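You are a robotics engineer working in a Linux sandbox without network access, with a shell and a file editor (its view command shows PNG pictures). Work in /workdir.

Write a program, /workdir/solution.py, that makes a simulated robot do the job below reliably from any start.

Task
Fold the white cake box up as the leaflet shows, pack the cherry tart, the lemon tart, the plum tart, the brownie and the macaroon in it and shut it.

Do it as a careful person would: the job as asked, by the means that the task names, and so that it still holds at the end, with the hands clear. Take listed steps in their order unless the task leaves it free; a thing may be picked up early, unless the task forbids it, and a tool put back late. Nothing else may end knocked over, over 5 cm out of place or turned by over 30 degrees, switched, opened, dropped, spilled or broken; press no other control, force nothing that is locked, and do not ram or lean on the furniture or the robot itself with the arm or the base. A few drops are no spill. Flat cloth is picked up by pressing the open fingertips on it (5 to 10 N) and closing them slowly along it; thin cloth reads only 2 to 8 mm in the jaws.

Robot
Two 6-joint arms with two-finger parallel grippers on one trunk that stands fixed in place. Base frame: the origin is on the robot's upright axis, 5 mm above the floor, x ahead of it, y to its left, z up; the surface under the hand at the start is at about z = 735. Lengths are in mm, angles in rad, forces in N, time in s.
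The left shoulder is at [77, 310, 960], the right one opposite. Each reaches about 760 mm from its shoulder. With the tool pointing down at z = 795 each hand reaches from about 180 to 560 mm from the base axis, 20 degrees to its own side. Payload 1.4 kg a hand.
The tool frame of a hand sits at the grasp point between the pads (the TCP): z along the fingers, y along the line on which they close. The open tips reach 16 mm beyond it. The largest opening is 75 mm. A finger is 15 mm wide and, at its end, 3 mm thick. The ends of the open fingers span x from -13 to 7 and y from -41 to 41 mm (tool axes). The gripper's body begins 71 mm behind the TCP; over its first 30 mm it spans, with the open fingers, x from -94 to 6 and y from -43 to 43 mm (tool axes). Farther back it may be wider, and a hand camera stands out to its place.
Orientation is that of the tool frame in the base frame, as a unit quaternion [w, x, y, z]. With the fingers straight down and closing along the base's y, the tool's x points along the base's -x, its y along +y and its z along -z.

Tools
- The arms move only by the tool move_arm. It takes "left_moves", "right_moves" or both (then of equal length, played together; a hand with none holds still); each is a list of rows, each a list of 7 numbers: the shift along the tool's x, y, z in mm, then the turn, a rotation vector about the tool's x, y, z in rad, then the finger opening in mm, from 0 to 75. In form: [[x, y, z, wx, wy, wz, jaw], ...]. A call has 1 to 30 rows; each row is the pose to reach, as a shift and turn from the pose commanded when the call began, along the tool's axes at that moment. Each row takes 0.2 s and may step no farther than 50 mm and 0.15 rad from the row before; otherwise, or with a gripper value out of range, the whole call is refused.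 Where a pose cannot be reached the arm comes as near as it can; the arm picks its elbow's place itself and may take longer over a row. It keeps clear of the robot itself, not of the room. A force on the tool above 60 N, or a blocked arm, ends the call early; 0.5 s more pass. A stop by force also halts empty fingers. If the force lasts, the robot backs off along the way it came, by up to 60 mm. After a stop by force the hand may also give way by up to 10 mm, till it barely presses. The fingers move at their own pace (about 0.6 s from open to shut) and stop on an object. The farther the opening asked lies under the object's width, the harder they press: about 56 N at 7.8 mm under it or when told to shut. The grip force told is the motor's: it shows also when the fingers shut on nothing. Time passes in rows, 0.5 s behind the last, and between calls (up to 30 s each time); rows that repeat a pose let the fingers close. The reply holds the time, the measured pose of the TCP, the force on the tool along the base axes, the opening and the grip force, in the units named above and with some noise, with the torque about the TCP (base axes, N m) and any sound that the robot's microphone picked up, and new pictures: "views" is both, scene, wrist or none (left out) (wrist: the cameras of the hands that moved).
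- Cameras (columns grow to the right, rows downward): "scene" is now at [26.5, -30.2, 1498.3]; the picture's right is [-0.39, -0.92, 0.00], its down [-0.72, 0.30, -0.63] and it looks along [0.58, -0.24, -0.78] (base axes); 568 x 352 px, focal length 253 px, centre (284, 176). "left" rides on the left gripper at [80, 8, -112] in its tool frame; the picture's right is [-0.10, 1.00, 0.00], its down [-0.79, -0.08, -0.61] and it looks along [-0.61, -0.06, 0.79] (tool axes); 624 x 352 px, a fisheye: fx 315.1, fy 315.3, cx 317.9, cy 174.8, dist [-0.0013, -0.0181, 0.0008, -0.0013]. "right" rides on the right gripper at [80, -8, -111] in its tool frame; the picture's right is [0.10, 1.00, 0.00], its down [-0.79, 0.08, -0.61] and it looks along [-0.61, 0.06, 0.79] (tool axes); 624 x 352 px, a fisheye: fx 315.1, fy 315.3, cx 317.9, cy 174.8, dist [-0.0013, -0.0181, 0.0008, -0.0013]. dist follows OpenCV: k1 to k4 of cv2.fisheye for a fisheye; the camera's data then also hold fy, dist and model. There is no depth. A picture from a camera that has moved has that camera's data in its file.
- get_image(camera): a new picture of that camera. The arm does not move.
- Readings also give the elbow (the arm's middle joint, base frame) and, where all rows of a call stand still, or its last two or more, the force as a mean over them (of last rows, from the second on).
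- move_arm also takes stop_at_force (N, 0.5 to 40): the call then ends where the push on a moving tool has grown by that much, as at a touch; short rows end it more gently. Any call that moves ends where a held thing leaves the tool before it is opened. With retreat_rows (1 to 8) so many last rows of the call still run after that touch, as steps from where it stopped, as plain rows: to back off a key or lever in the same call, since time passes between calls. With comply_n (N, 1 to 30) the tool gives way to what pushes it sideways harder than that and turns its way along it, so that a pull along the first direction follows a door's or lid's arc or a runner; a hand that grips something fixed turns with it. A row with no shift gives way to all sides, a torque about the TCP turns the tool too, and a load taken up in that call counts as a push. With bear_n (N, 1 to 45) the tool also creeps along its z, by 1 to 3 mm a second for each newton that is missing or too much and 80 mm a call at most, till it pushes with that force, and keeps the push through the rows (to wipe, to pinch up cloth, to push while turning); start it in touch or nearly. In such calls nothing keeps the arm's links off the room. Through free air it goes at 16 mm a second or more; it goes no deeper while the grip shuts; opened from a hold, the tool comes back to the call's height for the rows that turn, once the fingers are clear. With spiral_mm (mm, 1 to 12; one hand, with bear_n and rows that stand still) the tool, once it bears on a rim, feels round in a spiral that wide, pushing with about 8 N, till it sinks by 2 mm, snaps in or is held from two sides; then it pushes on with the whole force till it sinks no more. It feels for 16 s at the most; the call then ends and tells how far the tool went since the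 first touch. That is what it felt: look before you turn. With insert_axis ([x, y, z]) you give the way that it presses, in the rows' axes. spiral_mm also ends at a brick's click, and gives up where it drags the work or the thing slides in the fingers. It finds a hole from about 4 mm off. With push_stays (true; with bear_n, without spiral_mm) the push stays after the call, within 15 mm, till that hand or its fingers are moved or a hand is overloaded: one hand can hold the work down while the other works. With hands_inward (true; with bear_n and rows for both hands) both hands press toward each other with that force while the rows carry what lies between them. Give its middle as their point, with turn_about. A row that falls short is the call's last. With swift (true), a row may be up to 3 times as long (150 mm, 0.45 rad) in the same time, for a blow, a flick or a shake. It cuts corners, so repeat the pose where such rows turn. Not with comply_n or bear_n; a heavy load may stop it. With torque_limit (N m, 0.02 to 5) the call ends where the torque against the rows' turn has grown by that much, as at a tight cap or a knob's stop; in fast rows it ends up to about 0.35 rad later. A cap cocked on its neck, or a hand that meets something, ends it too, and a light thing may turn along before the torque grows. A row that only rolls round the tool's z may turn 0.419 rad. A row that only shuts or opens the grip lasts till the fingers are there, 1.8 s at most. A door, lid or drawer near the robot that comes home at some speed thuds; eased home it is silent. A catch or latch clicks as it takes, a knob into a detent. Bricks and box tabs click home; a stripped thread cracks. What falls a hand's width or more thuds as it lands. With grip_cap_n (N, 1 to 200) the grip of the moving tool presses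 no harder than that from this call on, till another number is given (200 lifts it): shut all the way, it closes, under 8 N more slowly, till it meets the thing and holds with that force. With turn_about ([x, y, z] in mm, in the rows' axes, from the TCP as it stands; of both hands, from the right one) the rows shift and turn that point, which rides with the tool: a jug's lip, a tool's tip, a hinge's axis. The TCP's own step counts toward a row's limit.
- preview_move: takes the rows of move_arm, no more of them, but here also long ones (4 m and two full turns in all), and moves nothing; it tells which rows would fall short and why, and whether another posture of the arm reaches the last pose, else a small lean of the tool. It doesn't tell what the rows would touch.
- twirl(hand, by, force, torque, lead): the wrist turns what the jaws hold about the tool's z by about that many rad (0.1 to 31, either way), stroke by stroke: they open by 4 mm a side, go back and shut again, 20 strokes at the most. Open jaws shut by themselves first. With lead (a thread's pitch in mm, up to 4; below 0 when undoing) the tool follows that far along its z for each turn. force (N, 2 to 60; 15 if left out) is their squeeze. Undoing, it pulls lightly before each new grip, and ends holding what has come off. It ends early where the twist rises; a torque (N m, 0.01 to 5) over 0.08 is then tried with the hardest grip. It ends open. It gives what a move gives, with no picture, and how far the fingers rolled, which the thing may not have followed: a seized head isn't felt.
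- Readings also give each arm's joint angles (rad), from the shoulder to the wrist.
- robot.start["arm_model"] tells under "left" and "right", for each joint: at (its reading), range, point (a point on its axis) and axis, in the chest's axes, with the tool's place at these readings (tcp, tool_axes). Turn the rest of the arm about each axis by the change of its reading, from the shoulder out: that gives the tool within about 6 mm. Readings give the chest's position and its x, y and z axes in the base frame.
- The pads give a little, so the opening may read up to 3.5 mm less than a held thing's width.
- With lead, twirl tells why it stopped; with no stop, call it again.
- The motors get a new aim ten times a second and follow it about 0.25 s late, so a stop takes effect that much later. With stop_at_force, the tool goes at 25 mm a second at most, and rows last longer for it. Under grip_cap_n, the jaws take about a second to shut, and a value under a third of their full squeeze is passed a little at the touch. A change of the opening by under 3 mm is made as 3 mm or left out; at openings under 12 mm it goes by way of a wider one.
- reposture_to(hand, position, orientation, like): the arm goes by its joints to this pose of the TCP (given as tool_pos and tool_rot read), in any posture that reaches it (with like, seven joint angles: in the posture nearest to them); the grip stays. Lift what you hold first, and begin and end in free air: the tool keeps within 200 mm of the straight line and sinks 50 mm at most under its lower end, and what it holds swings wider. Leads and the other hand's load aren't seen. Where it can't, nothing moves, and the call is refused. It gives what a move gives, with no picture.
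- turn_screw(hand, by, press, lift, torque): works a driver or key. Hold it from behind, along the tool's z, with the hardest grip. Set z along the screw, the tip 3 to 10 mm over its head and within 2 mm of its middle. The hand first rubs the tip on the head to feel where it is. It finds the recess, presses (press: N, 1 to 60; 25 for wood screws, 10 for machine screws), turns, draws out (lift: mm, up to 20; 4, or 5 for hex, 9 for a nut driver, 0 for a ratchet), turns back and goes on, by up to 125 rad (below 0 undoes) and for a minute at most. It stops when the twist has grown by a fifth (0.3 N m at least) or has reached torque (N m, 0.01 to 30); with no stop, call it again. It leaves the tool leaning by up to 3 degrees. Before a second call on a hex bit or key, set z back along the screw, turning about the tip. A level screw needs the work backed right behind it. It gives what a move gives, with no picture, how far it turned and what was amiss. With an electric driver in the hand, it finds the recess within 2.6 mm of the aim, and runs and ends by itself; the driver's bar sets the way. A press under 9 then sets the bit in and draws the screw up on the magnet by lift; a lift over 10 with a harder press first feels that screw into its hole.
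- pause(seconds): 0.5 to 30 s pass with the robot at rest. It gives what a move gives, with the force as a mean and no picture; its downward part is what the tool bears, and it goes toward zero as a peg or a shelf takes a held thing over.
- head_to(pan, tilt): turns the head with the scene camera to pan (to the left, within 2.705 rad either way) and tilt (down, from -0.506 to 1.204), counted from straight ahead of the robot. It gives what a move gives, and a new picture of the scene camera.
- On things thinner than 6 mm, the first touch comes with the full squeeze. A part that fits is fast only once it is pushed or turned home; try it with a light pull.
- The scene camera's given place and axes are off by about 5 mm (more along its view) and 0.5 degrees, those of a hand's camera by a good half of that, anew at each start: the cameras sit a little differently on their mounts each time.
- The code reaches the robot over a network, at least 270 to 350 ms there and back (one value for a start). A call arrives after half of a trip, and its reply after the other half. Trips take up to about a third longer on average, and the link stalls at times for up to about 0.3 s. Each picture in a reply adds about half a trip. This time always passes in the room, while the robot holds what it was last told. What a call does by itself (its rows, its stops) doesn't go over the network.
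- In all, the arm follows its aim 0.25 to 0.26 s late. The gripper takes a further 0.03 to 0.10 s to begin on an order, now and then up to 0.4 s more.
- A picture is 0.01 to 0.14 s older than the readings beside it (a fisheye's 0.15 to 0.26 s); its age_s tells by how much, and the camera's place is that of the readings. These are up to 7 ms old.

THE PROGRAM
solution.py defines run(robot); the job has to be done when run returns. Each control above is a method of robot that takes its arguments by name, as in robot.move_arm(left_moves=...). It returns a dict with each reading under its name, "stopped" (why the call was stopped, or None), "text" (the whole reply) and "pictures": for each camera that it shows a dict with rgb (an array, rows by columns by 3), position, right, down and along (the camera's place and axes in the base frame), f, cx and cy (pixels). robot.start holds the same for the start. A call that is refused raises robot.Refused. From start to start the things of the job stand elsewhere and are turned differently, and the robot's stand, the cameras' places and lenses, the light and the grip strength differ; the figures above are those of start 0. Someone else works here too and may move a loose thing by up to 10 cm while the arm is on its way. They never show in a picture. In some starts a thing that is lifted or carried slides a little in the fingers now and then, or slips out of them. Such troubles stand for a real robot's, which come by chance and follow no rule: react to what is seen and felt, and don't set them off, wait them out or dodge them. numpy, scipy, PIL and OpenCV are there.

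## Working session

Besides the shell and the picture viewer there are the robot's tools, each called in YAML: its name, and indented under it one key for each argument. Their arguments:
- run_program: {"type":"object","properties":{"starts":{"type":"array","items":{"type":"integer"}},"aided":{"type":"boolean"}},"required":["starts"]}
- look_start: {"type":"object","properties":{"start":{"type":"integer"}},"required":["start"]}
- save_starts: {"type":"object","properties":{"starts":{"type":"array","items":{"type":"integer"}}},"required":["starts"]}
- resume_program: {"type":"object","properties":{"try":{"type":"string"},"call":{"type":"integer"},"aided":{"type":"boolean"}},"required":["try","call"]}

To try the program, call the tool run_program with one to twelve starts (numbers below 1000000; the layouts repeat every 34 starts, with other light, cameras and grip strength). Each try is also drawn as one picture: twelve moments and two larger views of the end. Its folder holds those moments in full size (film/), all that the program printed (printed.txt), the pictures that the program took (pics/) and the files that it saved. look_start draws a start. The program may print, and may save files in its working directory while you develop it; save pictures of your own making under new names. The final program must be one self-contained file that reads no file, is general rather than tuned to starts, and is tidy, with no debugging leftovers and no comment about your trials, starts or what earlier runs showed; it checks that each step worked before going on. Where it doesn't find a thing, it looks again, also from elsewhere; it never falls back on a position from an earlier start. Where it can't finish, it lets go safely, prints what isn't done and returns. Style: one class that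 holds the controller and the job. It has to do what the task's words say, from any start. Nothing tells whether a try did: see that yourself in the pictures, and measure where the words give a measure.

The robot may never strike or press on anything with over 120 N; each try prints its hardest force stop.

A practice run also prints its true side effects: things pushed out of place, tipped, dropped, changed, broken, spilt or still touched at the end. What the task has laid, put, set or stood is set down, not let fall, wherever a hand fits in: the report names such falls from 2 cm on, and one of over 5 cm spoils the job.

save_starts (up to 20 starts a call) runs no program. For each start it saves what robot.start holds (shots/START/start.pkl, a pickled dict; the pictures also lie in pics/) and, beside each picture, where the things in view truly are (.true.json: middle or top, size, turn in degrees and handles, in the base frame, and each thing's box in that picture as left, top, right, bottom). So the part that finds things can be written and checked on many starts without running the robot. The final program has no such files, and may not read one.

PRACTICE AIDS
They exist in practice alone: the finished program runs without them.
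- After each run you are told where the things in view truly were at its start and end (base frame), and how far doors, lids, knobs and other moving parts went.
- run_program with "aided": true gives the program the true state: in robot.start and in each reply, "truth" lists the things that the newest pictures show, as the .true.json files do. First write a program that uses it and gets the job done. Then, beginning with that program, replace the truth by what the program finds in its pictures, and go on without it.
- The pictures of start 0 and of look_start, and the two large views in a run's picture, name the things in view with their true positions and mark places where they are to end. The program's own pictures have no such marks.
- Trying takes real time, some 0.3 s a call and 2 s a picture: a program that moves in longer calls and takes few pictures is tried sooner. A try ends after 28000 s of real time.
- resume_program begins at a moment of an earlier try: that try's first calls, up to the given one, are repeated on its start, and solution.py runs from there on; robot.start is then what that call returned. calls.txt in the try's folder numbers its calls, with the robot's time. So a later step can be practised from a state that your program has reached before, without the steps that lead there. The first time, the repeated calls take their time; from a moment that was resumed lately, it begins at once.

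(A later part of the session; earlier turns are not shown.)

View /tmp/a.png

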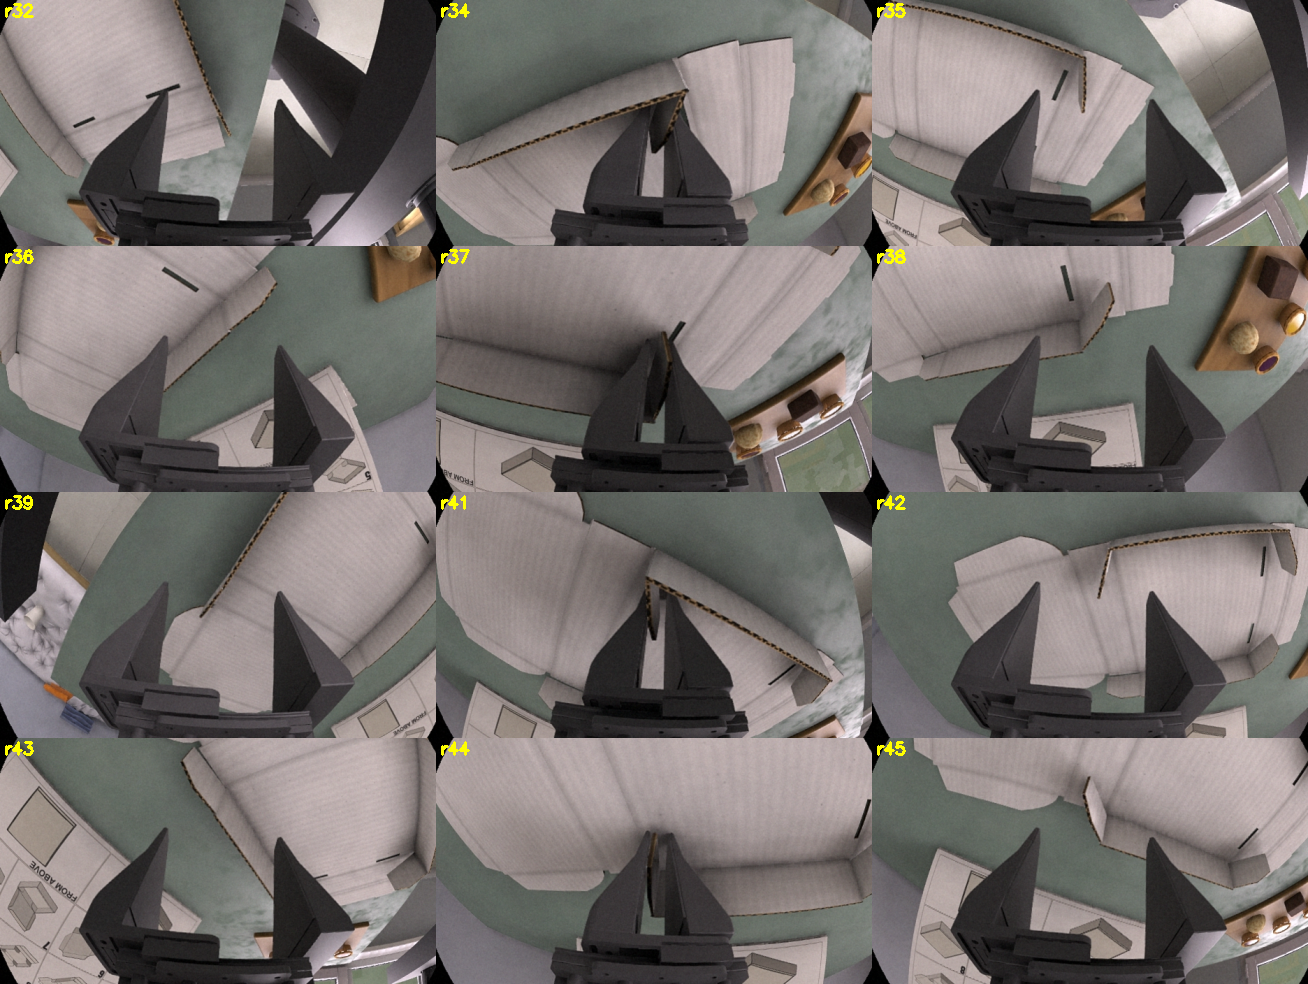

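```bash
cd /workdir && cat > /tmp/e1.py <<'E'
import sys; sys.path.insert(0,'/workdir/dev')
import earsim
from earsim import *
np.set_printoptions(precision=0)
earsim.H=ConvexHull(FINGER[:10]).equations
S1=((63,57),[(28,75),(54,68),(73,54),(92,32)])
for S2 in (((58,33),[(52,75),(70,68),(82,54),(87,36),(88,17)]),((56,33),[(50,75),(68,70),(80,57),(85,38),(85,17)])):
  print(S2)
  for name in('fearR','bearR'):
    for kind,ps in ((1,(-8,0,12,22)),(-1,(14,22,28))):
      for p in ps:
        a=sim(name,kind,*S1,p,side=83,show=False); b=sim(name,kind,*S2,p,side=85,start=.62*(a[-1,2]-14),show=False)
        print(name,kind,p,*[f"| gap {r[0,5]:3.0f} end {r[-1,2]:3.0f} lever {np.nanmin(r[:,3]):3.0f} first {r[~np.isnan(r[:,3]),3][0]:3.0f} last {r[-1,3]:3.0f} clear {r[:,6:].min(0)}" for r in(a,b)])
E
python3 /tmp/e1.py
```

```text
((58, 33), [(52, 75), (70, 68), (82, 54), (87, 36), (88, 17)])
fearR 1 -8 | gap   7 end  87 lever  45 first  45 last  52 clear [22. 20. 18.] | gap   3 end 135 lever  28 first  45 last  44 clear [10.  7. 22.]
fearR 1 0 | gap   8 end  87 lever  42 first  42 last  52 clear [22. 19. 19.] | gap   3 end 136 lever  23 first  41 last  46 clear [10.  6. 23.]
fearR 1 12 | gap  11 end  86 lever  36 first  36 last  52 clear [22. 16. 19.] | gap   3 end 142 lever  17 first  32 last  44 clear [ 6.  5. 22.]
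fearR 1 22 | gap  13 end  86 lever  34 first  34 last  52 clear [22. 12. 13.] | gap   4 end 150 lever  10 first  27 last  41 clear [ 6.  5. 16.]
fearR -1 14 | gap  15 end  86 lever  34 first  34 last  51 clear [22.  9.  9.] | gap   5 end 156 lever   6 first  24 last  38 clear [ 6.  2. 11.]
fearR -1 22 | gap  13 end  86 lever  35 first  35 last  52 clear [22. 13. 14.] | gap   4 end 147 lever  13 first  28 last  42 clear [ 6.  5. 17.]
fearR -1 28 | gap  11 end  86 lever  37 first  37 last  52 clear [22. 15. 18.] | gap   4 end 142 lever  18 first  32 last  44 clear [ 6.  5. 21.]
bearR 1 -8 | gap   8 end  86 lever  43 first  43 last  48 clear [22. 20. 18.] | gap   3 end 136 lever  27 first  43 last  45 clear [13.  7. 22.]
bearR 1 0 | gap   9 end  86 lever  41 first  41 last  48 clear [22. 19. 19.] | gap   3 end 136 lever  23 first  38 last  48 clear [13.  6. 23.]
bearR 1 12 | gap  11 end  86 lever  37 first  37 last  48 clear [22. 16. 19.] | gap   3 end 142 lever  17 first  31 last  44 clear [10.  5. 22.]
bearR 1 22 | gap  13 end  86 lever  35 first  35 last  48 clear [22. 12. 13.] | gap   4 end 149 lever  10 first  27 last  41 clear [ 9.  5. 16.]
bearR -1 14 | gap  15 end  86 lever  34 first  34 last  48 clear [22.  9.  9.] | gap   5 end 154 lever   6 first  24 last  39 clear [ 9.  2. 11.]
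bearR -1 22 | gap  13 end  86 lever  35 first  35 last  48 clear [22. 13. 14.] | gap   4 end 146 lever  13 first  28 last  42 clear [ 9.  5. 17.]
bearR -1 28 | gap  12 end  86 lever  36 first  36 last  48 clear [22. 15. 18.] | gap   4 end 142 lever  17 first  30 last  44 clear [10.  5. 21.]
((56, 33), [(50, 75), (68, 70), (80, 57), (85, 38), (85, 17)])
fearR 1 -8 | gap   7 end  87 lever  45 first  45 last  52 clear [22. 20. 18.] | gap   3 end 135 lever  29 first  45 last  46 clear [10.  6. 23.]
fearR 1 0 | gap   8 end  87 lever  42 first  42 last  52 clear [22. 19. 19.] | gap   3 end 136 lever  24 first  40 last  49 clear [10.  5. 24.]
fearR 1 12 | gap  11 end  86 lever  36 first  36 last  52 clear [22. 16. 19.] | gap   3 end 142 lever  18 first  30 last  46 clear [ 7.  5. 23.]
fearR 1 22 | gap  13 end  86 lever  34 first  34 last  52 clear [22. 12. 13.] | gap   4 end 149 lever  14 first  25 last  43 clear [ 6.  5. 18.]
fearR -1 14 | gap  15 end  86 lever  34 first  34 last  51 clear [22.  9.  9.] | gap   4 end 154 lever   8 first  23 last  41 clear [ 6.  3. 13.]
fearR -1 22 | gap  13 end  86 lever  35 first  35 last  52 clear [22. 13. 14.] | gap   4 end 146 lever  15 first  28 last  43 clear [ 6.  5. 19.]
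fearR -1 28 | gap  11 end  86 lever  37 first  37 last  52 clear [22. 15. 18.] | gap   4 end 141 lever  19 first  32 last  46 clear [ 7.  5. 22.]
bearR 1 -8 | gap   8 end  86 lever  43 first  43 last  48 clear [22. 20. 18.] | gap   3 end 135 lever  30 first  42 last  46 clear [14.  6. 23.]
bearR 1 0 | gap   9 end  86 lever  41 first  41 last  48 clear [22. 19. 19.] | gap   3 end 136 lever  24 first  38 last  48 clear [14.  5. 24.]
bearR 1 12 | gap  11 end  86 lever  37 first  37 last  48 clear [22. 16. 19.] | gap   3 end 142 lever  18 first  31 last  45 clear [11.  5. 23.]
bearR 1 22 | gap  13 end  86 lever  35 first  35 last  48 clear [22. 12. 13.] | gap   4 end 148 lever  12 first  26 last  42 clear [10.  5. 18.]
bearR -1 14 | gap  15 end  86 lever  34 first  34 last  48 clear [22.  9.  9.] | gap   4 end 153 lever   8 first  23 last  40 clear [10.  3. 13.]
bearR -1 22 | gap  13 end  86 lever  35 first  35 last  48 clear [22. 13. 14.] | gap   4 end 145 lever  14 first  28 last  43 clear [10.  5. 19.]
bearR -1 28 | gap  12 end  86 lever  36 first  36 last  48 clear [22. 15. 18.] | gap   3 end 141 lever  19 first  31 last  45 clear [11.  5. 22.]
```

```bash
cd /workdir && python3 - <<'E'
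import re
s=open('dev/p0_head.py').read()
a=s.index("# For a hand with its camera outward"); b=s.index("# Layout of the filter")
s=s[:a]+'''# The two sweeps that turn an ear in: where an upright finger braces, how far that place moves inward for each
# degree that the finger leans to the side wall, and the headings and openings of the jaws.
EAR_SWEEPS = [((69, 57), .3, [(26, 75.), (54, 67), (73, 53), (93, 32)]),
              ((68, 33), .58, [(52, 75.), (70, 68), (83, 54), (88, 36), (89, 16)])]

'''+s[b:]
open('dev/p0_head.py','w').write(s)
s=open('dev/p3_fold.py').read()
a=s.index("    def ear_plan")
s=s[:a]+'''    def ear_plan(self, name, stance):
        """For each sweep of an ear about a braced finger: its path and the maker of its waypoints."""
        signs = np.sign([*PANELS[name][1], 1])
        lean = stance.pitch if stance.flip * signs[0] * signs[1] < 0 else 44 - stance.pitch

        def at(foot, heading, *arguments):
            out = about(UP, heading)[:, 0] * signs
            frame = self.box() @ pose(np.array([np.cross(out, UP), out, UP]).T, foot * signs)
            return self.astride(frame, stance, -2.5, 6, *arguments)

        return [(np.array(path), partial(at, (u - shift * lean, v, 0))) for (u, v), shift, path in EAR_SWEEPS]

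    def fold_ear(self, name, stance):
        hand = stance.hand
        sweeps = self.ear_plan(name, stance)[int(self.angle(name) > 45):]
        path, at = sweeps[0]
        self.survey(self.travel(hand, at(*path[0], 62).pose, 75., hold=2, views='wrist'))
        ways = [at(*path[0], 5)._replace(speed=100)]
        for path, at in sweeps:
            ways += [at(*path[0], 4), at(*path[0], -1)._replace(speed=30), at(*path[0], 0, 20)]
            ways += [at(*step, 0, 20) for step in np.linspace(path[:-1], path[1:], 4, axis=1)[:, 1:].reshape(-1, 2)]
            self.bent = self.move(**{hand: ways}, speed=70, hold=4, grip=11, views=self.debug_views)
            self.move(**{hand: [at(path[-1, 0] - 6, 60., 0, 20), at(70, 75., 0, 10), at(60, 75., 3)]}, speed=90, grip=200)
            ways = []
        reply = self.move(**{hand: [at(60, 75., 70)]}, speed=120, hold=2, views='wrist')
        self.loosen(6, 4, **{name: (80, 8)})
        self.survey(reply)
'''
# split bend into press-and-bend and release
s=s.replace('''        jaw = self.reading[hand + '_gripper_width']
        away =''','''        if stay:
            return at
        jaw = self.reading[hand + '_gripper_width']
        away =''').replace("def bend(self, name, stance, target):","def bend(self, name, stance, target, stay=False):")
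open('dev/p3_fold.py','w').write(s)
s=open('dev/p1_arm.py').read()
s=s.replace('''        local = apply(inverse(way.pose), points)
        local = local[np.abs(local - [0, 0, -87]).max(1) < 170]''','''        other_parts, other_links = self.arm_points(OTHER[hand], other)
        local = apply(inverse(way.pose), np.vstack([points, other_parts]))
        local = local[np.abs(local - [0, 0, -87]).max(1) < 170]''')
s=s.replace('''        parts, links = self.arm_points(hand, q)
        high = points[points[:, 2] > links[:, 2].min() - 110]
        room.append(cdist(links, high).min(initial=110) - 50)
        other_parts, other_links = self.arm_points(OTHER[hand], other and self.solve(OTHER[hand], other.pose, leeway=.1))
        room += [cdist(links, other_links).min() - 120, cdist(links, other_parts).min() - 80,
                 cdist(parts, other_links).min() - 80, cdist(parts, other_parts).min() - 50]
        parts = self.arm_points(hand, self.sprung(hand, q, way.push))[0]
''','''        parts, links = self.arm_points(hand, way)
        high = points[points[:, 2] > links[:, 2].min() - 110]
        room += [cdist(links, high).min(initial=110) - 50, cdist(links, other_links).min() - 100,
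                 cdist(links, other_parts).min() - 55, cdist(parts, other_links).min() - 55]
        parts = apply(self.forward(hand, self.sprung(hand, q, way.push))[0], np.vstack(self.hand_parts(way.jaw)))
''')
a=s.index("    def arm_points"); b=s.index("    def clearance")
s=s[:a]+'''    def arm_points(self, hand, way=None):
        """Points all over a hand and points along its arm's links: as they are now, or at a waypoint."""
        q = self.joints(hand) if way is None else self.solve(hand, way.pose, leeway=.1)
        tool, _, joints = self.forward(hand, q + self.x[OFFSETS[hand]])
        finger = FILLED[0] + [0, (way or self.goal[hand]).jaw / 2, 0]
        return (apply(tool, np.vstack([finger, finger * [1, -1, 1], *FILLED[1:]])),
                np.linspace(joints[1:4], joints[2:5], 6).reshape(-1, 3))

'''+s[b:]
open('dev/p1_arm.py','w').write(s)
s=open('dev/p0_head.py').read()
s=s.replace("TIP = np.array","FILLED = [filled(part) for part in [FINGER] + BODY]\nTIP = np.array")
s=s.replace("def blank_panels():",'''def filled(vertices):
    """Points along the edges of a convex body."""
    pairs = np.unique(np.sort(ConvexHull(vertices).simplices[:, [[0, 1], [1, 2], [2, 0]]].reshape(-1, 2)), axis=0)
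    return np.unique(np.vstack([np.linspace(a, b, int(np.linalg.norm(b - a) / 18) + 2) for a, b in vertices[pairs]]), axis=0)


def blank_panels():''')
open('dev/p0_head.py','w').write(s)
s=open('dev/dbg.py').read()
s=s.replace("for pitch in (0,12,-12,22):","for pitch in ((0,12,-12,22) if not isear else (6,0,-8,14,22) if f*np.prod(np.sign(PANELS[name][1]))<0 else (26,20)):")
s=s.replace("path,at=s.ear_plan(name,st); ways=[at(*path[0],55),at(*path[0],0,14),at(*path[3],0,14),at(*path[-1],0,14)]; sg=np.sign(PANELS[name][1]); p0=12*(f*sg[0]*sg[1]>0)",
"ways=[w for path,at in s.ear_plan(name,st) for w in(at(*path[0],55),at(*path[0],0,20),at(*path[-1],0,20))]; sg=np.sign(PANELS[name][1]); p0=6+20*(f*sg[0]*sg[1]>0)")
open('dev/dbg.py','w').write(s)
E
cat > dev/exp.py <<'E'
def rollover(s):
    R=Stance('right',1,0,0); best=[]
    pts=s.obstacles(False)
    for ur,ul in ((38,-32),(-32,38),(50,-20),(-20,50)):
      for pr in (0,12):
        for pl in (0,12,-12):
          for fl in (1,-1):
            sr=Stance('right',1,-ur,pr); sl=Stance('left',fl,-ul,pl)
            ar=partial(s.astride,s.crease('front',sr.along),sr,34); al=partial(s.astride,s.crease('front',sl.along)@pose(about(UP,180),[0,0,-CARD]),sl,6)
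            o=ar(38,52,press=PRESS)
            if s.ease('right',o)<0: continue
            best.append((round(s.room('left',[al(56,75,40),al(56,75,press=20),al(32,47,press=20),al(15,20,press=20)],pts,o)),sr,sl))
    best.sort(key=lambda b:-b[0]); print(*best[:4],sep='\n'); _,sr,sl=best[0]
    s.travel('left',PARK['left']); ar=s.bend('front',sr,93,stay=True); w=s.reading['right_gripper_width']; print(s.ncall,'front held',s.tangles(),w,s.reading['right_grasp_force'])
    return sr,sl
def roll2(s,sl):
    h='left'; sync(s)
    if FAKE(s): s.loosen(front=(91,1),top=(70,1))
    al=lambda *a,**k: s.astride(s.crease('front',sl.along)@pose(about(UP,180),[0,0,-CARD]),sl,*a,**k)
    r=s.travel(h,al(60,56,75,40).pose,75,hold=2,views='wrist'); sync(s,r); print('above',s.ncall)
    def go(tag,*ways,**k):
        r=s.move(**{h:list(ways)},speed=k.pop('speed',45),hold=k.pop('hold',1),views='wrist',**k); where(s,h,s.crease('front'),tag)
    go('land',al(6,56,75,8),al(6,56,75,-1)._replace(speed=30),al(6,56,75,press=20),speed=80)
    P=[(56,75),(48,67),(40,57),(32,47),(25,37),(18,27),(15,20)]
    for a,b in zip(P,P[1:]): go(f'roll {b}',*[al(6,*p,press=20) for p in np.linspace(a,b,4)[1:]],grip=13)
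    go('pinch',al(3,15,3,press=4),hold=4,grip=13)
    go('pinch',al(3,15,3,press=4),hold=4,grip=30)
    go('open',al(3,15,35,press=0),al(8,15,35,10),al(8,30,35,70),grip=200)
    w=s.goal['right']; r=s.move(right=[w._replace(jaw=75.)]*3+[Way(w.pose),Way(pose(p=[0,0,80])@w.pose)],grip=200,speed=80,hold=2,views='wrist'); print(s.tangles())
def exp(s):
    Dev.quiet=True
    for name in ('fearR','fearL','bearR','bearL'):
        s.fold_ear(name,choose(s,name,hands=('right',))); t={TN.get(x['name'].replace('white cake box ','')):x.get('now') for x in s.bent.get('truth',[])}; print(s.ncall,'was',t.get(name),s.bent['right_gripper_width'],angs(s,('sideR','sideL',name)),s.tbox())
    fold(s,'top',150,60); print('curled',s.ncall)
    fold(s,'front',92,20); print(angs(s))
    s.travel('right',PARK['right'])
    r=s.travel('left',s.vantage('left',apply(s.box(),[0,20,0]),205),75,hold=2,views='wrist'); sync(s,r)
    r=s.travel('left',s.vantage('left',apply(s.box(),[0,-90,0]),230,(70,-70,40,-40)),75,hold=2,views='wrist'); sync(s,r)
    sr,sl=rollover(s); roll2(s,sl)
E
dev/mk.sh dev/exp.py runs/030_start5 30 && python3 dev/fake.py 5 | tail -40
```

```text
55-59 top plan 53 was None w 51.86191220627663 g 0.0 -> 24 box[426, -176, 752] y-161 t0
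59-62 top plan 150 was None w 14.506974637696551 g 0.0 -> 84 box[426, -176, 752] y-161 t0
curled 62
front choice (60, 0.0, Stance(hand='right', flip=1, along=0, pitch=0))
62-65 front plan 50 was None w 47.21048934664519 g 0.0 -> 22 box[426, -176, 752] y-161 t0
front=0 top=0 inner=0 fearR=-4 fearL=-3 sideR=83 sideL=83
(1, Stance(hand='right', flip=1, along=-38, pitch=12), Stance(hand='left', flip=-1, along=32, pitch=-12))
(1, Stance(hand='right', flip=1, along=-50, pitch=12), Stance(hand='left', flip=-1, along=20, pitch=-12))
(0, Stance(hand='right', flip=1, along=-38, pitch=12), Stance(hand='left', flip=-1, along=32, pitch=0))
(0, Stance(hand='right', flip=1, along=-50, pitch=12), Stance(hand='left', flip=-1, along=20, pitch=0))
73 front held  22.019786876898344 0.0
above 74
75 land: out [ -97.8 -108. ] in [-34.5 -68.2] w 75.0 g 0.0 F [ 0.4 -0.1 -1.9]  box[426, -176, 752] y-161 t0
76 roll (48, 67): out [-106.1 -111.1] in [-44.8 -84.1] w 67.0 g 0.0 F [ 0.4 -0.1 -1.9]  box[426, -176, 752] y-161 t0
77 roll (40, 57): out [-102.2 -106. ] in [-47.8 -89. ] w 57.0 g 0.0 F [ 0.4 -0.1 -1.9]  box[426, -176, 752] y-161 t0
78 roll (32, 47): out [ -94.4 -101.6] in [-48.4 -92.2] w 47.0 g 0.0 F [ 0.4 -0.1 -1.9]  box[426, -176, 752] y-161 t0
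79 roll (25, 37): out [-85.5 -99. ] in [-48.8 -94.7] w 37.0 g 0.0 F [ 0.4 -0.1 -1.9]  box[426, -176, 752] y-161 t0
80 roll (18, 27): out [-73.7 -97.7] in [-46.7 -96.7] w 27.0 g 0.0 F [ 0.4 -0.1 -1.9]  box[426, -176, 752] y-161 t0
81 roll (15, 20): out [-69.1 -97.6] in [-49.1 -97.6] w 20.0 g 0.0 F [ 0.4 -0.1 -1.9]  box[426, -176, 752] y-161 t0
82 pinch: out [-15.6 -20.3] in [-12.7 -19.6] w 3.0 g 0.0 F [ 0.4 -0.1 -1.9]  box[426, -176, 752] y-161 t0
83 pinch: out [-14.9 -19.9] in [-12.  -19.3] w 3.0 g 0.0 F [ 0.4 -0.1 -1.9]  box[426, -176, 752] y-161 t0
Traceback (most recent call last):
  File "/workdir/solution.py", line 858, in run
    try: exp(s)
         ~~~^^^
  File "/workdir/solution.py", line 958, in exp
    sr,sl=rollover(s); roll2(s,sl)
                       ~~~~~^^^^^^
  File "/workdir/solution.py", line 947, in roll2
    go('open',al(3,15,35,press=0),al(8,15,35,10),al(8,30,35,70),grip=200)
    ~~^^^^^^^^^^^^^^^^^^^^^^^^^^^^^^^^^^^^^^^^^^^^^^^^^^^^^^^^^^^^^^^^^^^
  File "/workdir/solution.py", line 941, in go
    r=s.move(**{h:list(ways)},speed=k.pop('speed',45),hold=k.pop('hold',1),views='wrist',**k); where(s,h,s.crease('front'),tag)
  File "/workdir/solution.py", line 308, in move
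    aims = {hand: np.vstack([self.aim[hand], self.aims(hand, own)]) for hand, own in rows.items()}
                                             ~~~~~~~~~^^^^^^^^^^^
  File "/workdir/solution.py", line 296, in aims
    raise Trouble(f'the {hand} arm cannot reach a pose')
solution.Trouble: the left arm cannot reach a pose
== start 5 time 310
```

```bash
cd /workdir && cat > /tmp/e2.py <<'E'
import sys; sys.path.insert(0,'/workdir/dev'); sys.path.insert(0,'/workdir')
from fake import *
from solution import *
s=Dev(Fake(5)); pts=s.obstacles(False)
for cen in ((426,-176,199),(420,-100,180),(400,-60,180),(400,-100,160),(400,-100,200)):
  s.x[:2]=cen[:2]; s.x[5]=np.radians(cen[2]); print(cen)
  for ur,ul in ((38,-32),(-32,38),(50,-45)):
    for pr,pl in ((0,0),(12,12),(12,-12),(12,0)):
        sr=Stance('right',1,-ur,pr); sl=Stance('left',-1,-ul,pl)
        ar=partial(s.astride,s.crease('front',sr.along),sr,34); al=partial(s.astride,s.crease('front',sl.along)@pose(about(UP,180),[0,0,-CARD]),sl,6)
        o=ar(38,52,press=PRESS); W=[al(56,75,press=20),al(32,47,press=20),al(15,20,press=20)]
        e=s.ease('right',o); print('  ',ur,ul,pr,pl,'R',round(e),'ease',[round(s.ease('left',w)) for w in W],'clear',[round(s.clearance('left',w,pts,o)) for w in W] if e>-100 else '')
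E
python3 /tmp/e2.py
```

```text
(426, -176, 199)
   38 -32 0 0 R 231 ease [259, 281, 174] clear [-5, -6, -10]
   38 -32 12 12 R 246 ease [235, 268, 237] clear [4, 0, -7]
   38 -32 12 -12 R 246 ease [209, 218, 31] clear [10, 12, 10]
   38 -32 12 0 R 246 ease [259, 281, 174] clear [7, 6, 2]
   -32 38 0 0 R 167 ease [229, 255, 237] clear [2, -10, -9]
   -32 38 12 12 R 247 ease [205, 232, 238] clear [-29, -5, -8]
   -32 38 12 -12 R 247 ease [235, 284, 196] clear [-5, -6, -11]
   -32 38 12 0 R 247 ease [229, 255, 237] clear [2, -10, -11]
   50 -45 0 0 R 240 ease [264, 273, 150] clear [7, 4, -5]
   50 -45 12 12 R 244 ease [240, 274, 231] clear [14, 10, 2]
   50 -45 12 -12 R 244 ease [205, 194, -1000] clear [25, 27, -1000]
   50 -45 12 0 R 244 ease [264, 273, 150] clear [22, 21, 11]
(420, -100, 180)
   38 -32 0 0 R 268 ease [172, 244, 157] clear [-5, -6, -10]
   38 -32 12 12 R 226 ease [218, 310, 261] clear [4, 0, -7]
   38 -32 12 -12 R 226 ease [141, 66, -1000] clear [10, 12, -1000]
   38 -32 12 0 R 226 ease [172, 244, 157] clear [7, 6, 2]
   -32 38 0 0 R 263 ease [182, 296, 255] clear [6, -10, -9]
   -32 38 12 12 R 297 ease [212, 279, 312] clear [10, -4, -8]
   -32 38 12 -12 R 297 ease [145, 236, 153] clear [-5, -6, -11]
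   -32 38 12 0 R 297 ease [182, 296, 255] clear [2, -10, -11]
   50 -45 0 0 R 269 ease [171, 214, 114] clear [7, 4, -5]
   50 -45 12 12 R 211 ease [216, 298, 249] clear [14, 10, 2]
   50 -45 12 -12 R 211 ease [141, -1000, -1000] clear [25, -1000, -1000]
   50 -45 12 0 R 211 ease [171, 214, 114] clear [22, 21, 11]
(400, -60, 180)
   38 -32 0 0 R 279 ease [163, 284, 222] clear [-5, -6, -10]
   38 -32 12 12 R 223 ease [204, 321, 297] clear [4, 0, -7]
   38 -32 12 -12 R 223 ease [138, 170, 97] clear [10, 12, 10]
   38 -32 12 0 R 223 ease [163, 284, 222] clear [7, 6, 2]
   -32 38 0 0 R 272 ease [171, 290, 287] clear [6, -10, -9]
   -32 38 12 12 R 312 ease [169, 225, 280] clear [10, -4, -8]
   -32 38 12 -12 R 312 ease [141, 258, 193] clear [-5, -6, -11]
   -32 38 12 0 R 312 ease [171, 290, 287] clear [2, -10, -11]
   50 -45 0 0 R 281 ease [162, 278, 207] clear [7, 4, -5]
   50 -45 12 12 R 209 ease [202, 319, 287] clear [14, 10, 2]
   50 -45 12 -12 R 209 ease [138, 148, 52] clear [25, 27, 25]
   50 -45 12 0 R 209 ease [162, 278, 207] clear [22, 21, 11]
(400, -100, 160)
   38 -32 0 0 R 236 ease [61, 5, -1000] clear [-5, -6, -1000]
   38 -32 12 12 R 180 ease [159, 234, 194] clear [4, 0, -7]
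   38 -32 12 -12 R 180 ease [-1000, -1000, -1000] clear [-1000, -1000, -1000]
   38 -32 12 0 R 180 ease [61, 5, -1000] clear [7, 6, -1000]
   -32 38 0 0 R 298 ease [143, 232, 194] clear [6, -10, -9]
   -32 38 12 12 R 251 ease [160, 290, 290] clear [10, -4, -8]
   -32 38 12 -12 R 251 ease [66, 81, 44] clear [-5, -6, -11]
   -32 38 12 0 R 251 ease [143, 232, 194] clear [2, -10, -11]
   50 -45 0 0 R 223 ease [-1000, -1000, -1000] clear [-1000, -1000, -1000]
   50 -45 12 12 R 170 ease [159, 199, 155] clear [14, 10, 2]
   50 -45 12 -12 R 170 ease [-1000, -1000, -1000] clear [-1000, -1000, -1000]
   50 -45 12 0 R 170 ease [-1000, -1000, -1000] clear [-1000, -1000, -1000]
(400, -100, 200)
   38 -32 0 0 R 250 ease [216, 309, 273] clear [-5, -6, -10]
   38 -32 12 12 R 242 ease [166, 255, 295] clear [4, 0, -7]
   38 -32 12 -12 R 242 ease [189, 278, 214] clear [10, 12, 10]
   38 -32 12 0 R 242 ease [216, 309, 273] clear [7, 6, 2]
   -32 38 0 0 R 213 ease [152, 244, 277] clear [-22, -10, -9]
   -32 38 12 12 R 260 ease [113, 203, 251] clear [-54, -32, -10]
   -32 38 12 -12 R 260 ease [205, 290, 271] clear [-5, -6, -11]
   -32 38 12 0 R 260 ease [152, 244, 277] clear [-22, -10, -11]
   50 -45 0 0 R 250 ease [229, 323, 266] clear [7, 4, -5]
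   50 -45 12 12 R 225 ease [177, 266, 302] clear [14, 10, 2]
   50 -45 12 -12 R 225 ease [185, 276, 202] clear [25, 27, 25]
   50 -45 12 0 R 225 ease [229, 323, 266] clear [22, 21, 11]
```

```bash
cd /workdir && sed -i "s/for ur,ul in ((38,-32),(-32,38),(50,-20),(-20,50)):/for ur,ul in ((50,-45),):/; s/fold(s,'front',92,20)/fold(s,'front',92,38)/; s/al(8,30,35,70),grip=200/al(45,30,35,70),grip=200/" dev/exp.py && dev/mk.sh dev/exp.py runs/030_start5 30 && python3 dev/fake.py 5 | tail -22 | cut -c1-150
```

```text
front choice (60, 0.0, Stance(hand='right', flip=1, along=0, pitch=0))
62-65 front plan 50 was None w 47.21048934664519 g 0.0 -> 22 box[426, -176, 752] y-161 t0
65-68 front plan 92 was None w 40.64919692358713 g 0.0 -> 48 box[426, -176, 752] y-161 t0
front=0 top=0 inner=0 fearR=-4 fearL=-3 sideR=83 sideL=83
(11, Stance(hand='right', flip=1, along=-50, pitch=12), Stance(hand='left', flip=-1, along=45, pitch=0))
(2, Stance(hand='right', flip=1, along=-50, pitch=12), Stance(hand='left', flip=-1, along=45, pitch=12))
(-4, Stance(hand='right', flip=1, along=-50, pitch=0), Stance(hand='left', flip=-1, along=45, pitch=0))
(-7, Stance(hand='right', flip=1, along=-50, pitch=12), Stance(hand='left', flip=1, along=45, pitch=0))
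76 front held  22.019786876898344 0.0
above 77
78 land: out [-121.6 -115.3] in [-56.  -80.4] w 75.0 g 0.0 F [ 0.4 -0.1 -1.9]  box[426, -176, 752] y-161 t0
79 roll (48, 67): out [-127.3 -111.7] in [-64.7 -88.5] w 67.0 g 0.0 F [ 0.4 -0.1 -1.9]  box[426, -176, 752] y-161 t0
80 roll (40, 57): out [-123.9 -106.4] in [-68.6 -92.8] w 57.0 g 0.0 F [ 0.4 -0.1 -1.9]  box[426, -176, 752] y-161 t0
81 roll (32, 47): out [-114.7  -99.9] in [-68.2 -93.1] w 47.0 g 0.0 F [ 0.4 -0.1 -1.9]  box[426, -176, 752] y-161 t0
82 roll (25, 37): out [-104.   -95.7] in [-67.  -93.3] w 37.0 g 0.0 F [ 0.4 -0.1 -1.9]  box[426, -176, 752] y-161 t0
83 roll (18, 27): out [-91.2 -92.9] in [-64.2 -93.2] w 27.0 g 0.0 F [ 0.4 -0.1 -1.9]  box[426, -176, 752] y-161 t0
84 roll (15, 20): out [-85.9 -92.4] in [-66.  -93.2] w 20.0 g 0.0 F [ 0.4 -0.1 -1.9]  box[426, -176, 752] y-161 t0
85 pinch: out [-21.1 -22.6] in [-18.2 -22. ] w 3.0 g 0.0 F [ 0.4 -0.1 -1.9]  box[426, -176, 752] y-161 t0
86 pinch: out [-18.4 -20.6] in [-15.5 -20. ] w 3.0 g 0.0 F [ 0.4 -0.1 -1.9]  box[426, -176, 752] y-161 t0
87 open: out [-45.3  71.2] in [-15.   88.7] w 35.0 g 0.0 F [ 0.4 -0.1 -1.9]  box[426, -176, 752] y-161 t0

== start 5 time 329
```

resume_program:
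  try: "030_start5"
  call: 30
  aided: true

```text
start 5: the program ran to its end; ended at 376 s after 65 calls; force stops 0; side effects: none; picture: runs/032_start5/film.png
truly, at the start (base frame, mm): white cake box middle [427.0, -176.0, 751.0], turned -161.0 degrees; cherry tart middle [368.0, 200.0, 773.0], turned 180.0 degrees; white cake box inside top [427.0, -177.0, 753.0], turned -161.0 degrees; lemon tart middle [448.0, 199.0, 773.0], turned -143.0 degrees; plum tart middle [528.0, 198.0, 773.0], turned -106.0 degrees; brownie middle [403.0, 125.0, 774.0], turned -172.0 degrees; macaroon middle [493.0, 124.0, 774.0], turned 180.0 degrees; white cake box right front ear middle [281.0, -111.0, 751.0], turned to 0.0 degrees (shut 90.0, open 0.0); white cake box wall top middle [384.0, -52.0, 751.0], turned to -0.0 degrees (shut 90.0, open 0.0); white cake box inner wall middle [376.0, -30.0, 751.0], turned to 0.0 degrees (shut 90.0, open 0.0); white cake box front wall middle [392.0, -74.0, 751.0], turned to -0.0 degrees (shut 90.0, open 0.0); white cake box right side middle [316.0, -214.0, 751.0], turned to 0.0 degrees (shut 90.0, open 0.0); white cake box right back ear middle [351.0, -315.0, 751.0], turned to 0.0 degrees (shut 90.0, open 0.0); white cake box left front ear middle [502.0, -35.0, 751.0], turned to 0.0 degrees (shut 90.0, open 0.0); white cake box back wall middle [462.0, -277.0, 751.0], turned to -0.0 degrees (shut 90.0, open 0.0); white cake box left side middle [537.0, -138.0, 751.0], turned to 0.0 degrees (shut 90.0, open 0.0)
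truly, at the end (base frame, mm): white cake box middle [421.0, -176.0, 752.0], turned -161.0 degrees; cherry tart middle [368.0, 200.0, 773.0], turned 180.0 degrees; white cake box inside top [422.0, -178.0, 753.0], turned -161.0 degrees; lemon tart middle [448.0, 199.0, 773.0], turned -143.0 degrees; plum tart middle [528.0, 198.0, 773.0], turned -106.0 degrees; brownie middle [403.0, 125.0, 774.0], turned -172.0 degrees; macaroon middle [493.0, 124.0, 774.0], turned 180.0 degrees; white cake box inner wall middle [391.0, -89.0, 807.0], turned to 1.0 degrees (shut 90.0, open 0.0); white cake box wall top middle [387.0, -75.0, 789.0], turned to 69.9 degrees (shut 90.0, open 0.0); white cake box left front ear middle [466.0, -71.0, 778.0], turned to 85.7 degrees (shut 90.0, open 0.0); white cake box right front ear middle [320.0, -119.0, 778.0], turned to 82.2 degrees (shut 90.0, open 0.0); white cake box front wall middle [389.0, -84.0, 769.0], turned to 57.4 degrees (shut 90.0, open 0.0); white cake box right side middle [325.0, -209.0, 772.0], turned to 75.9 degrees (shut 90.0, open 0.0); white cake box left side middle [517.0, -143.0, 772.0], turned to 75.9 degrees (shut 90.0, open 0.0); white cake box right back ear middle [375.0, -286.0, 777.0], turned to 75.8 degrees (shut 90.0, open 0.0); white cake box back wall middle [456.0, -277.0, 752.0], turned to -0.0 degrees (shut 90.0, open 0.0)
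truly, parts that move: white cake box right front ear turns from 90 (shut) to 0 (open) degrees: 0 at the start, -19 to 148.1 on the way, 82.2 at the end; white cake box wall top turns from 90 (shut) to 0 (open) degrees: -0 at the start, -0 to 135 on the way, 69.9 at the end; white cake box inner wall turns from 90 (shut) to 0 (open) degrees: 0 at the start, -1.3 to 14.9 on the way, 1 at the end; white cake box front wall turns from 90 (shut) to 0 (open) degrees: -0 at the start, -0.1 to 98.7 on the way, 57.4 at the end; white cake box right side turns from 90 (shut) to 0 (open) degrees: 0 at the start, 0 to 142.8 on the way, 75.9 at the end; white cake box right back ear turns from 90 (shut) to 0 (open) degrees: 0 at the start, -18.9 to 147.4 on the way, 75.8 at the end; white cake box left front ear turns from 90 (shut) to 0 (open) degrees: 0 at the start, -18.8 to 143.8 on the way, 85.7 at the end; white cake box back wall turns from 90 (shut) to 0 (open) degrees: -0 at the start, -0.1 to -0 on the way, -0 at the end
=-50, pitch=12), Stance(hand='left', flip=-1, along=45, pitch=0))
(2, Stance(hand='right', flip=1, along=-50, pitch=12), Stance(hand='left', flip=-1, along=45, pitch=12))
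(-4, Stance(hand='right', flip=1, along=-50, pitch=0), Stance(hand='left', flip=-1, along=45, pitch=0))
(-7, Stance(hand='right', flip=1, along=-50, pitch=12), Stance(hand='left', flip=1, along=45, pitch=0))
   fit [236.9 279. ] box [ 422.3 -174.6  749.3] -161.2
83 front held front=98 top=61 inner=1 sideR=75 fearR=136 bearR=76 sideL=72 fearL=129 45.1 0.1
   fit [62.3 96.5] box [ 421.8 -174.9  749.3] -161.0
above 84
85 land: out [-16.2  -9.8] in [27.7 49.1] w 73.5 g 0.0 F [ 1.4  1.1 20.3] front=99 top=61 inner=1 sideR=73 fearR=133 bearR=76 sideL=72 fearL=129 box[422, -175, 751] y-161 t0
86 roll (48, 67): out [-15.1 -10.1] in [31.2 37.5] w 66.4 g 1.8 F [ 0.1 -0.8 20.8] front=98 top=63 inner=2 sideR=74 fearR=132 bearR=76 sideL=74 fearL=132 box[422, -175, 751] y-161 t0
87 roll (40, 57): out [-11.3  -1.3] in [33.  37.3] w 58.7 g 5.9 F [-1.2 -6.6 21.2] front=99 top=64 inner=4 sideR=75 fearR=135 bearR=76 sideL=75 fearL=135 box[422, -175, 751] y-161 t0
88 roll (32, 47): out [-7.5  8.2] in [32.4 35.1] w 48.2 g 4.5 F [-1.5 -8.1 25.4] front=99 top=66 inner=4 sideR=76 fearR=137 bearR=76 sideL=75 fearL=137 bearL=66 box[422, -175, 751] y-161 t0
89 roll (25, 37): out [-3.6 12.7] in [31.1 31.1] w 39.3 g 3.9 F [-2.1 -7.7 26.4] front=98 top=68 inner=4 sideR=76 fearR=139 bearR=76 sideL=76 fearL=139 bearL=66 box[422, -175, 751] y-161 t0
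90 roll (18, 27): out [ 1.2 17.6] in [31.1 29.6] w 32.2 g 9.1 F [-3.  -6.9 27. ] front=98 top=69 inner=4 sideR=77 fearR=140 bearR=76 sideL=77 fearL=141 bearL=66 box[422, -175, 751] y-161 t0
91 roll (15, 20): out [ 1.9 18.8] in [31.5 29.3] w 31.4 g 13.2 F [-1.2 -6.5 26.1] front=98 top=70 inner=4 sideR=77 fearR=142 bearR=76 sideL=77 fearL=142 bearL=66 box[422, -175, 751] y-161 t0
92 pinch: out [ 6.7 28.6] in [34.5 39.5] w 29.8 g 13.7 F [ 1.8  1.  11.2] front=98 top=71 inner=3 sideR=77 fearR=143 bearR=76 sideL=77 fearL=143 bearL=66 box[422, -175, 751] y-161 t0
93 pinch: out [ 7. 29.] in [32.1 38.8] w 26.9 g 28.1 F [ 0.4 -1.2 11.8] front=98 top=72 inner=2 sideR=78 fearR=144 bearR=76 sideL=78 fearL=144 bearL=66 box[422, -175, 751] y-161 t0
94 open: out [-45.5  68.5] in [-15.3  85.7] w 34.7 g 0.0 F [ 1.8  1.2 -1.2] front=98 top=70 inner=1 sideR=76 fearR=140 bearR=76 sideL=76 fearL=140 box[422, -175, 751] y-161 t0
front=57 top=70 inner=1 sideR=76 fearR=82 bearR=76 sideL=76 fearL=86
```

```bash
cd /workdir && grep -v "^   fit" runs/032_start5/printed.txt | head -24 | cut -c1-200; rm -f /tmp/*.png;  python3 dev/lp.py 032_start5 /tmp/a.png 2 1 r:80-83 l:84 l:85 l:88 l:91 l:94 r:95
```

```text
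fearR choice (38, np.float64(0.0), Stance(hand='right', flip=1, along=0, pitch=6))
37 was 148.1 21.1 sideR=80 sideL=83 fearR=77 box[424, -175, 752] y-162 t0
fearL choice (60, np.float64(0.0), Stance(hand='right', flip=1, along=0, pitch=26))
43 was 130.3 19.7 sideR=80 sideL=84 fearL=67 box[425, -180, 752] y-162 t0
bearR choice (59, np.float64(0.0), Stance(hand='right', flip=-1, along=0, pitch=6))
49 was 147.4 17.2 sideR=80 sideL=84 bearR=76 box[424, -181, 752] y-162 t0
bearL choice (60, np.float64(0.0), Stance(hand='right', flip=-1, along=0, pitch=26))
55 was 128.1 18.2 sideR=80 sideL=83 bearL=66 box[422, -178, 752] y-161 t0
top choice (60, 0.0, Stance(hand='right', flip=1, along=0, pitch=0))
55-59 top plan 53 was 40.8 w 60.5 g 12.9 -> 16 box[421, -176, 752] y-161 t0
59-61 top plan 67 was 55.2 w 56.4 g 11.0 -> 24 box[421, -176, 752] y-161 t0
61-64 top plan 150 was 75.9 w 48.0 g 10.3 -> 31 box[421, -175, 752] y-161 t0
64-67 top plan 150 was 135.0 w 17.8 g 0.9 -> 74 box[421, -175, 752] y-161 t0
curled 67
front choice (60, 0.0, Stance(hand='right', flip=1, along=0, pitch=0))
67-70 front plan 44 was 42.5 w 51.2 g 13.2 -> 13 box[421, -174, 752] y-161 t0
70-73 front plan 92 was 68.6 w 52.9 g 9.5 -> 37 box[421, -174, 752] y-161 t0
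73-76 front plan 92 was 93.9 w 47.2 g 0.0 -> 39 box[422, -175, 752] y-161 t0
front=39 top=75 inner=1 fearR=77 fearL=70 sideR=79 sideL=77
(11, Stance(hand='right', flip=1, along=-50, pitch=12), Stance(hand='left', flip=-1, along=45, pitch=0))
(2, Stance(hand='right', flip=1, along=-50, pitch=12), Stance(hand='left', flip=-1, along=45, pitch=12))
(-4, Stance(hand='right', flip=1, along=-50, pitch=0), Stance(hand='left', flip=-1, along=45, pitch=0))
(-7, Stance(hand='right', flip=1, along=-50, pitch=12), Stance(hand='left', flip=1, along=45, pitch=0))
83 front held front=98 top=61 inner=1 sideR=75 fearR=136 bearR=76 sideL=72 fearL=129 45.1 0.1
```

View /tmp/a.png

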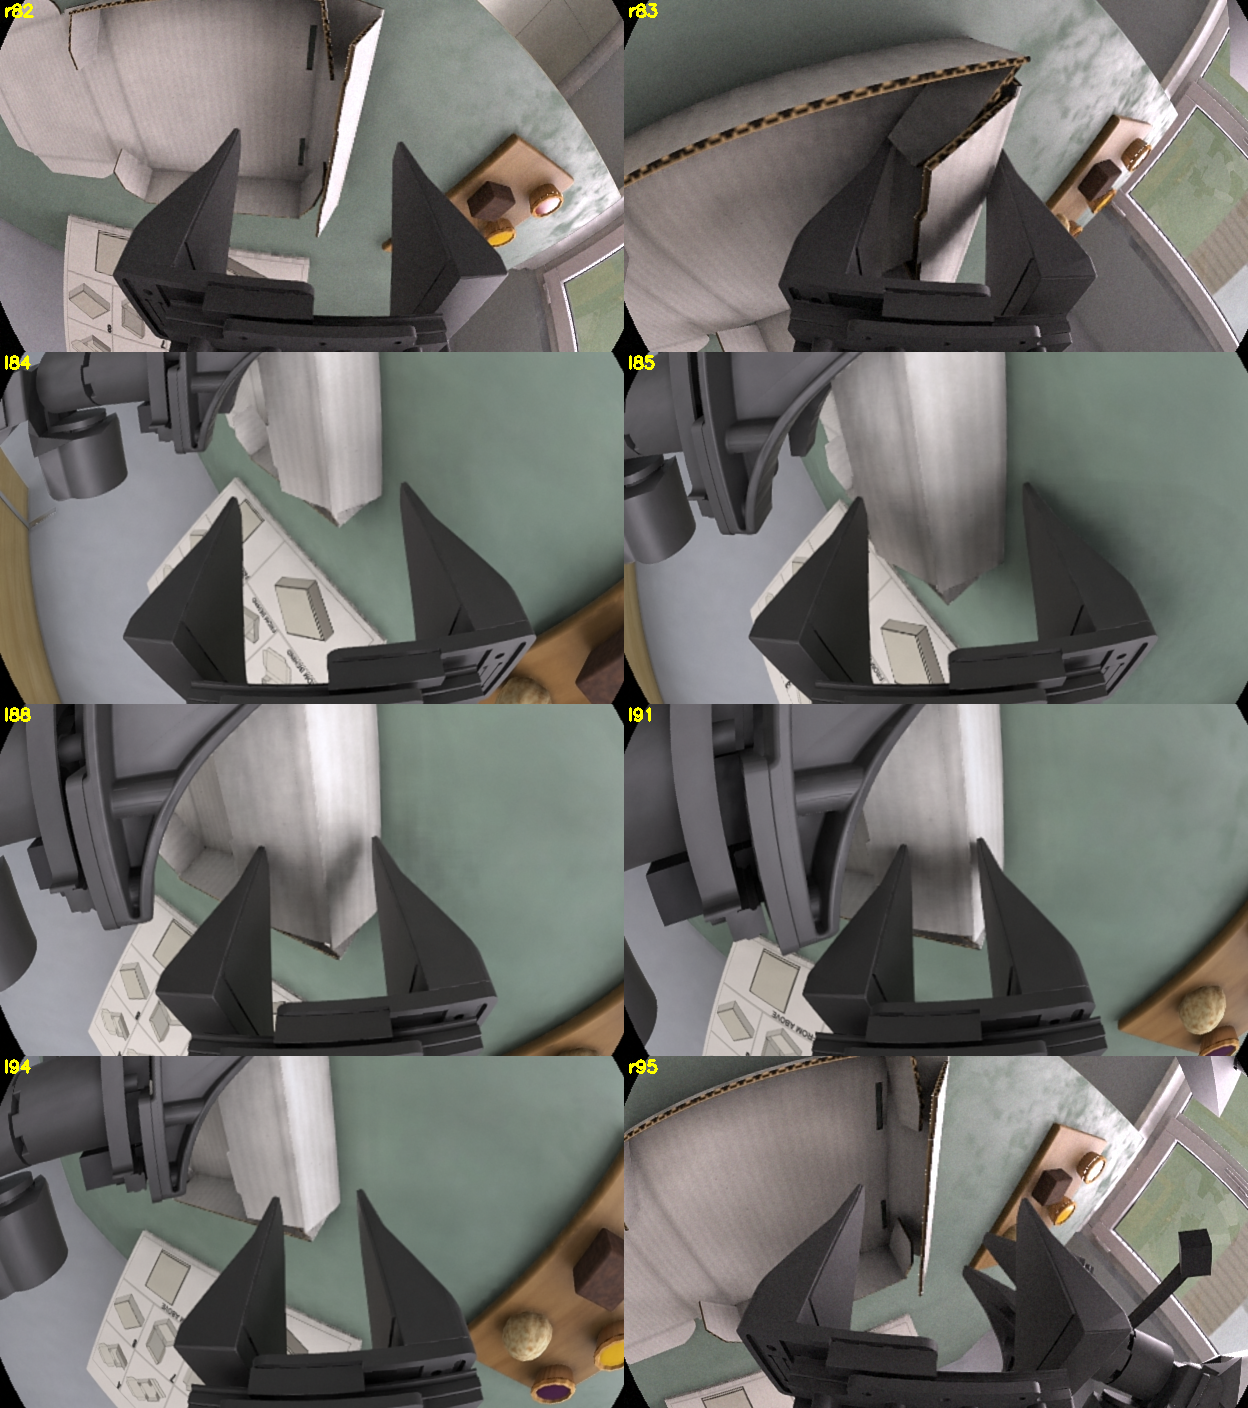

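```bash
cd /workdir && python3 - <<'E'
s=open('dev/p3_fold.py').read()
s=s.replace("y, z = ends[min(1, len(ends) - 1)][1:] - [0, CARD / 2]","y, z = ends[int(name == 'top' or name == 'front' and self.angle(name) < FLAT)][1:] - [0, CARD / 2]")
open('dev/p3_fold.py','w').write(s)
s=open('dev/exp.py').read()
s=s[:s.index('def exp(s)')]+'''def exp(s):
    Dev.quiet=True; sync(s)
    sr,sl=Stance('right',1,-50,12),Stance('left',-1,45,0)
    s.bend('front',sr,84,stay=True); print(s.ncall,'front held',s.tangles(),s.reading['right_gripper_width'],s.goal['right'].jaw,s.reading['right_grasp_force']); where(s,'right',s.crease('front'),'R')
    roll2(s,sl)
'''
open('dev/exp.py','w').write(s)
E
dev/mk.sh dev/exp.py runs/032_start5 82 && python3 dev/fake.py 5 | head -5 | cut -c1-150
```

```text
83 front held  55.81003840673666 55.81003840673666 0.2
83 R: out [ 14.7 -25.5] in [ 66.5 -45.9] w 55.8 g 0.2 F [ 1.5 -0.   0.1]  box[422, -175, 752] y-161 t0
above 84
85 land: out [-120.6 -114.5] in [-55.1 -79.4] w 75.0 g 0.0 F [ 1.2 -1.1 -0.6]  box[422, -175, 752] y-161 t0
86 roll (48, 67): out [-125.4 -109.8] in [-62.9 -86.3] w 67.0 g 0.0 F [ 1.2 -1.1 -0.6]  box[422, -175, 752] y-161 t0
```

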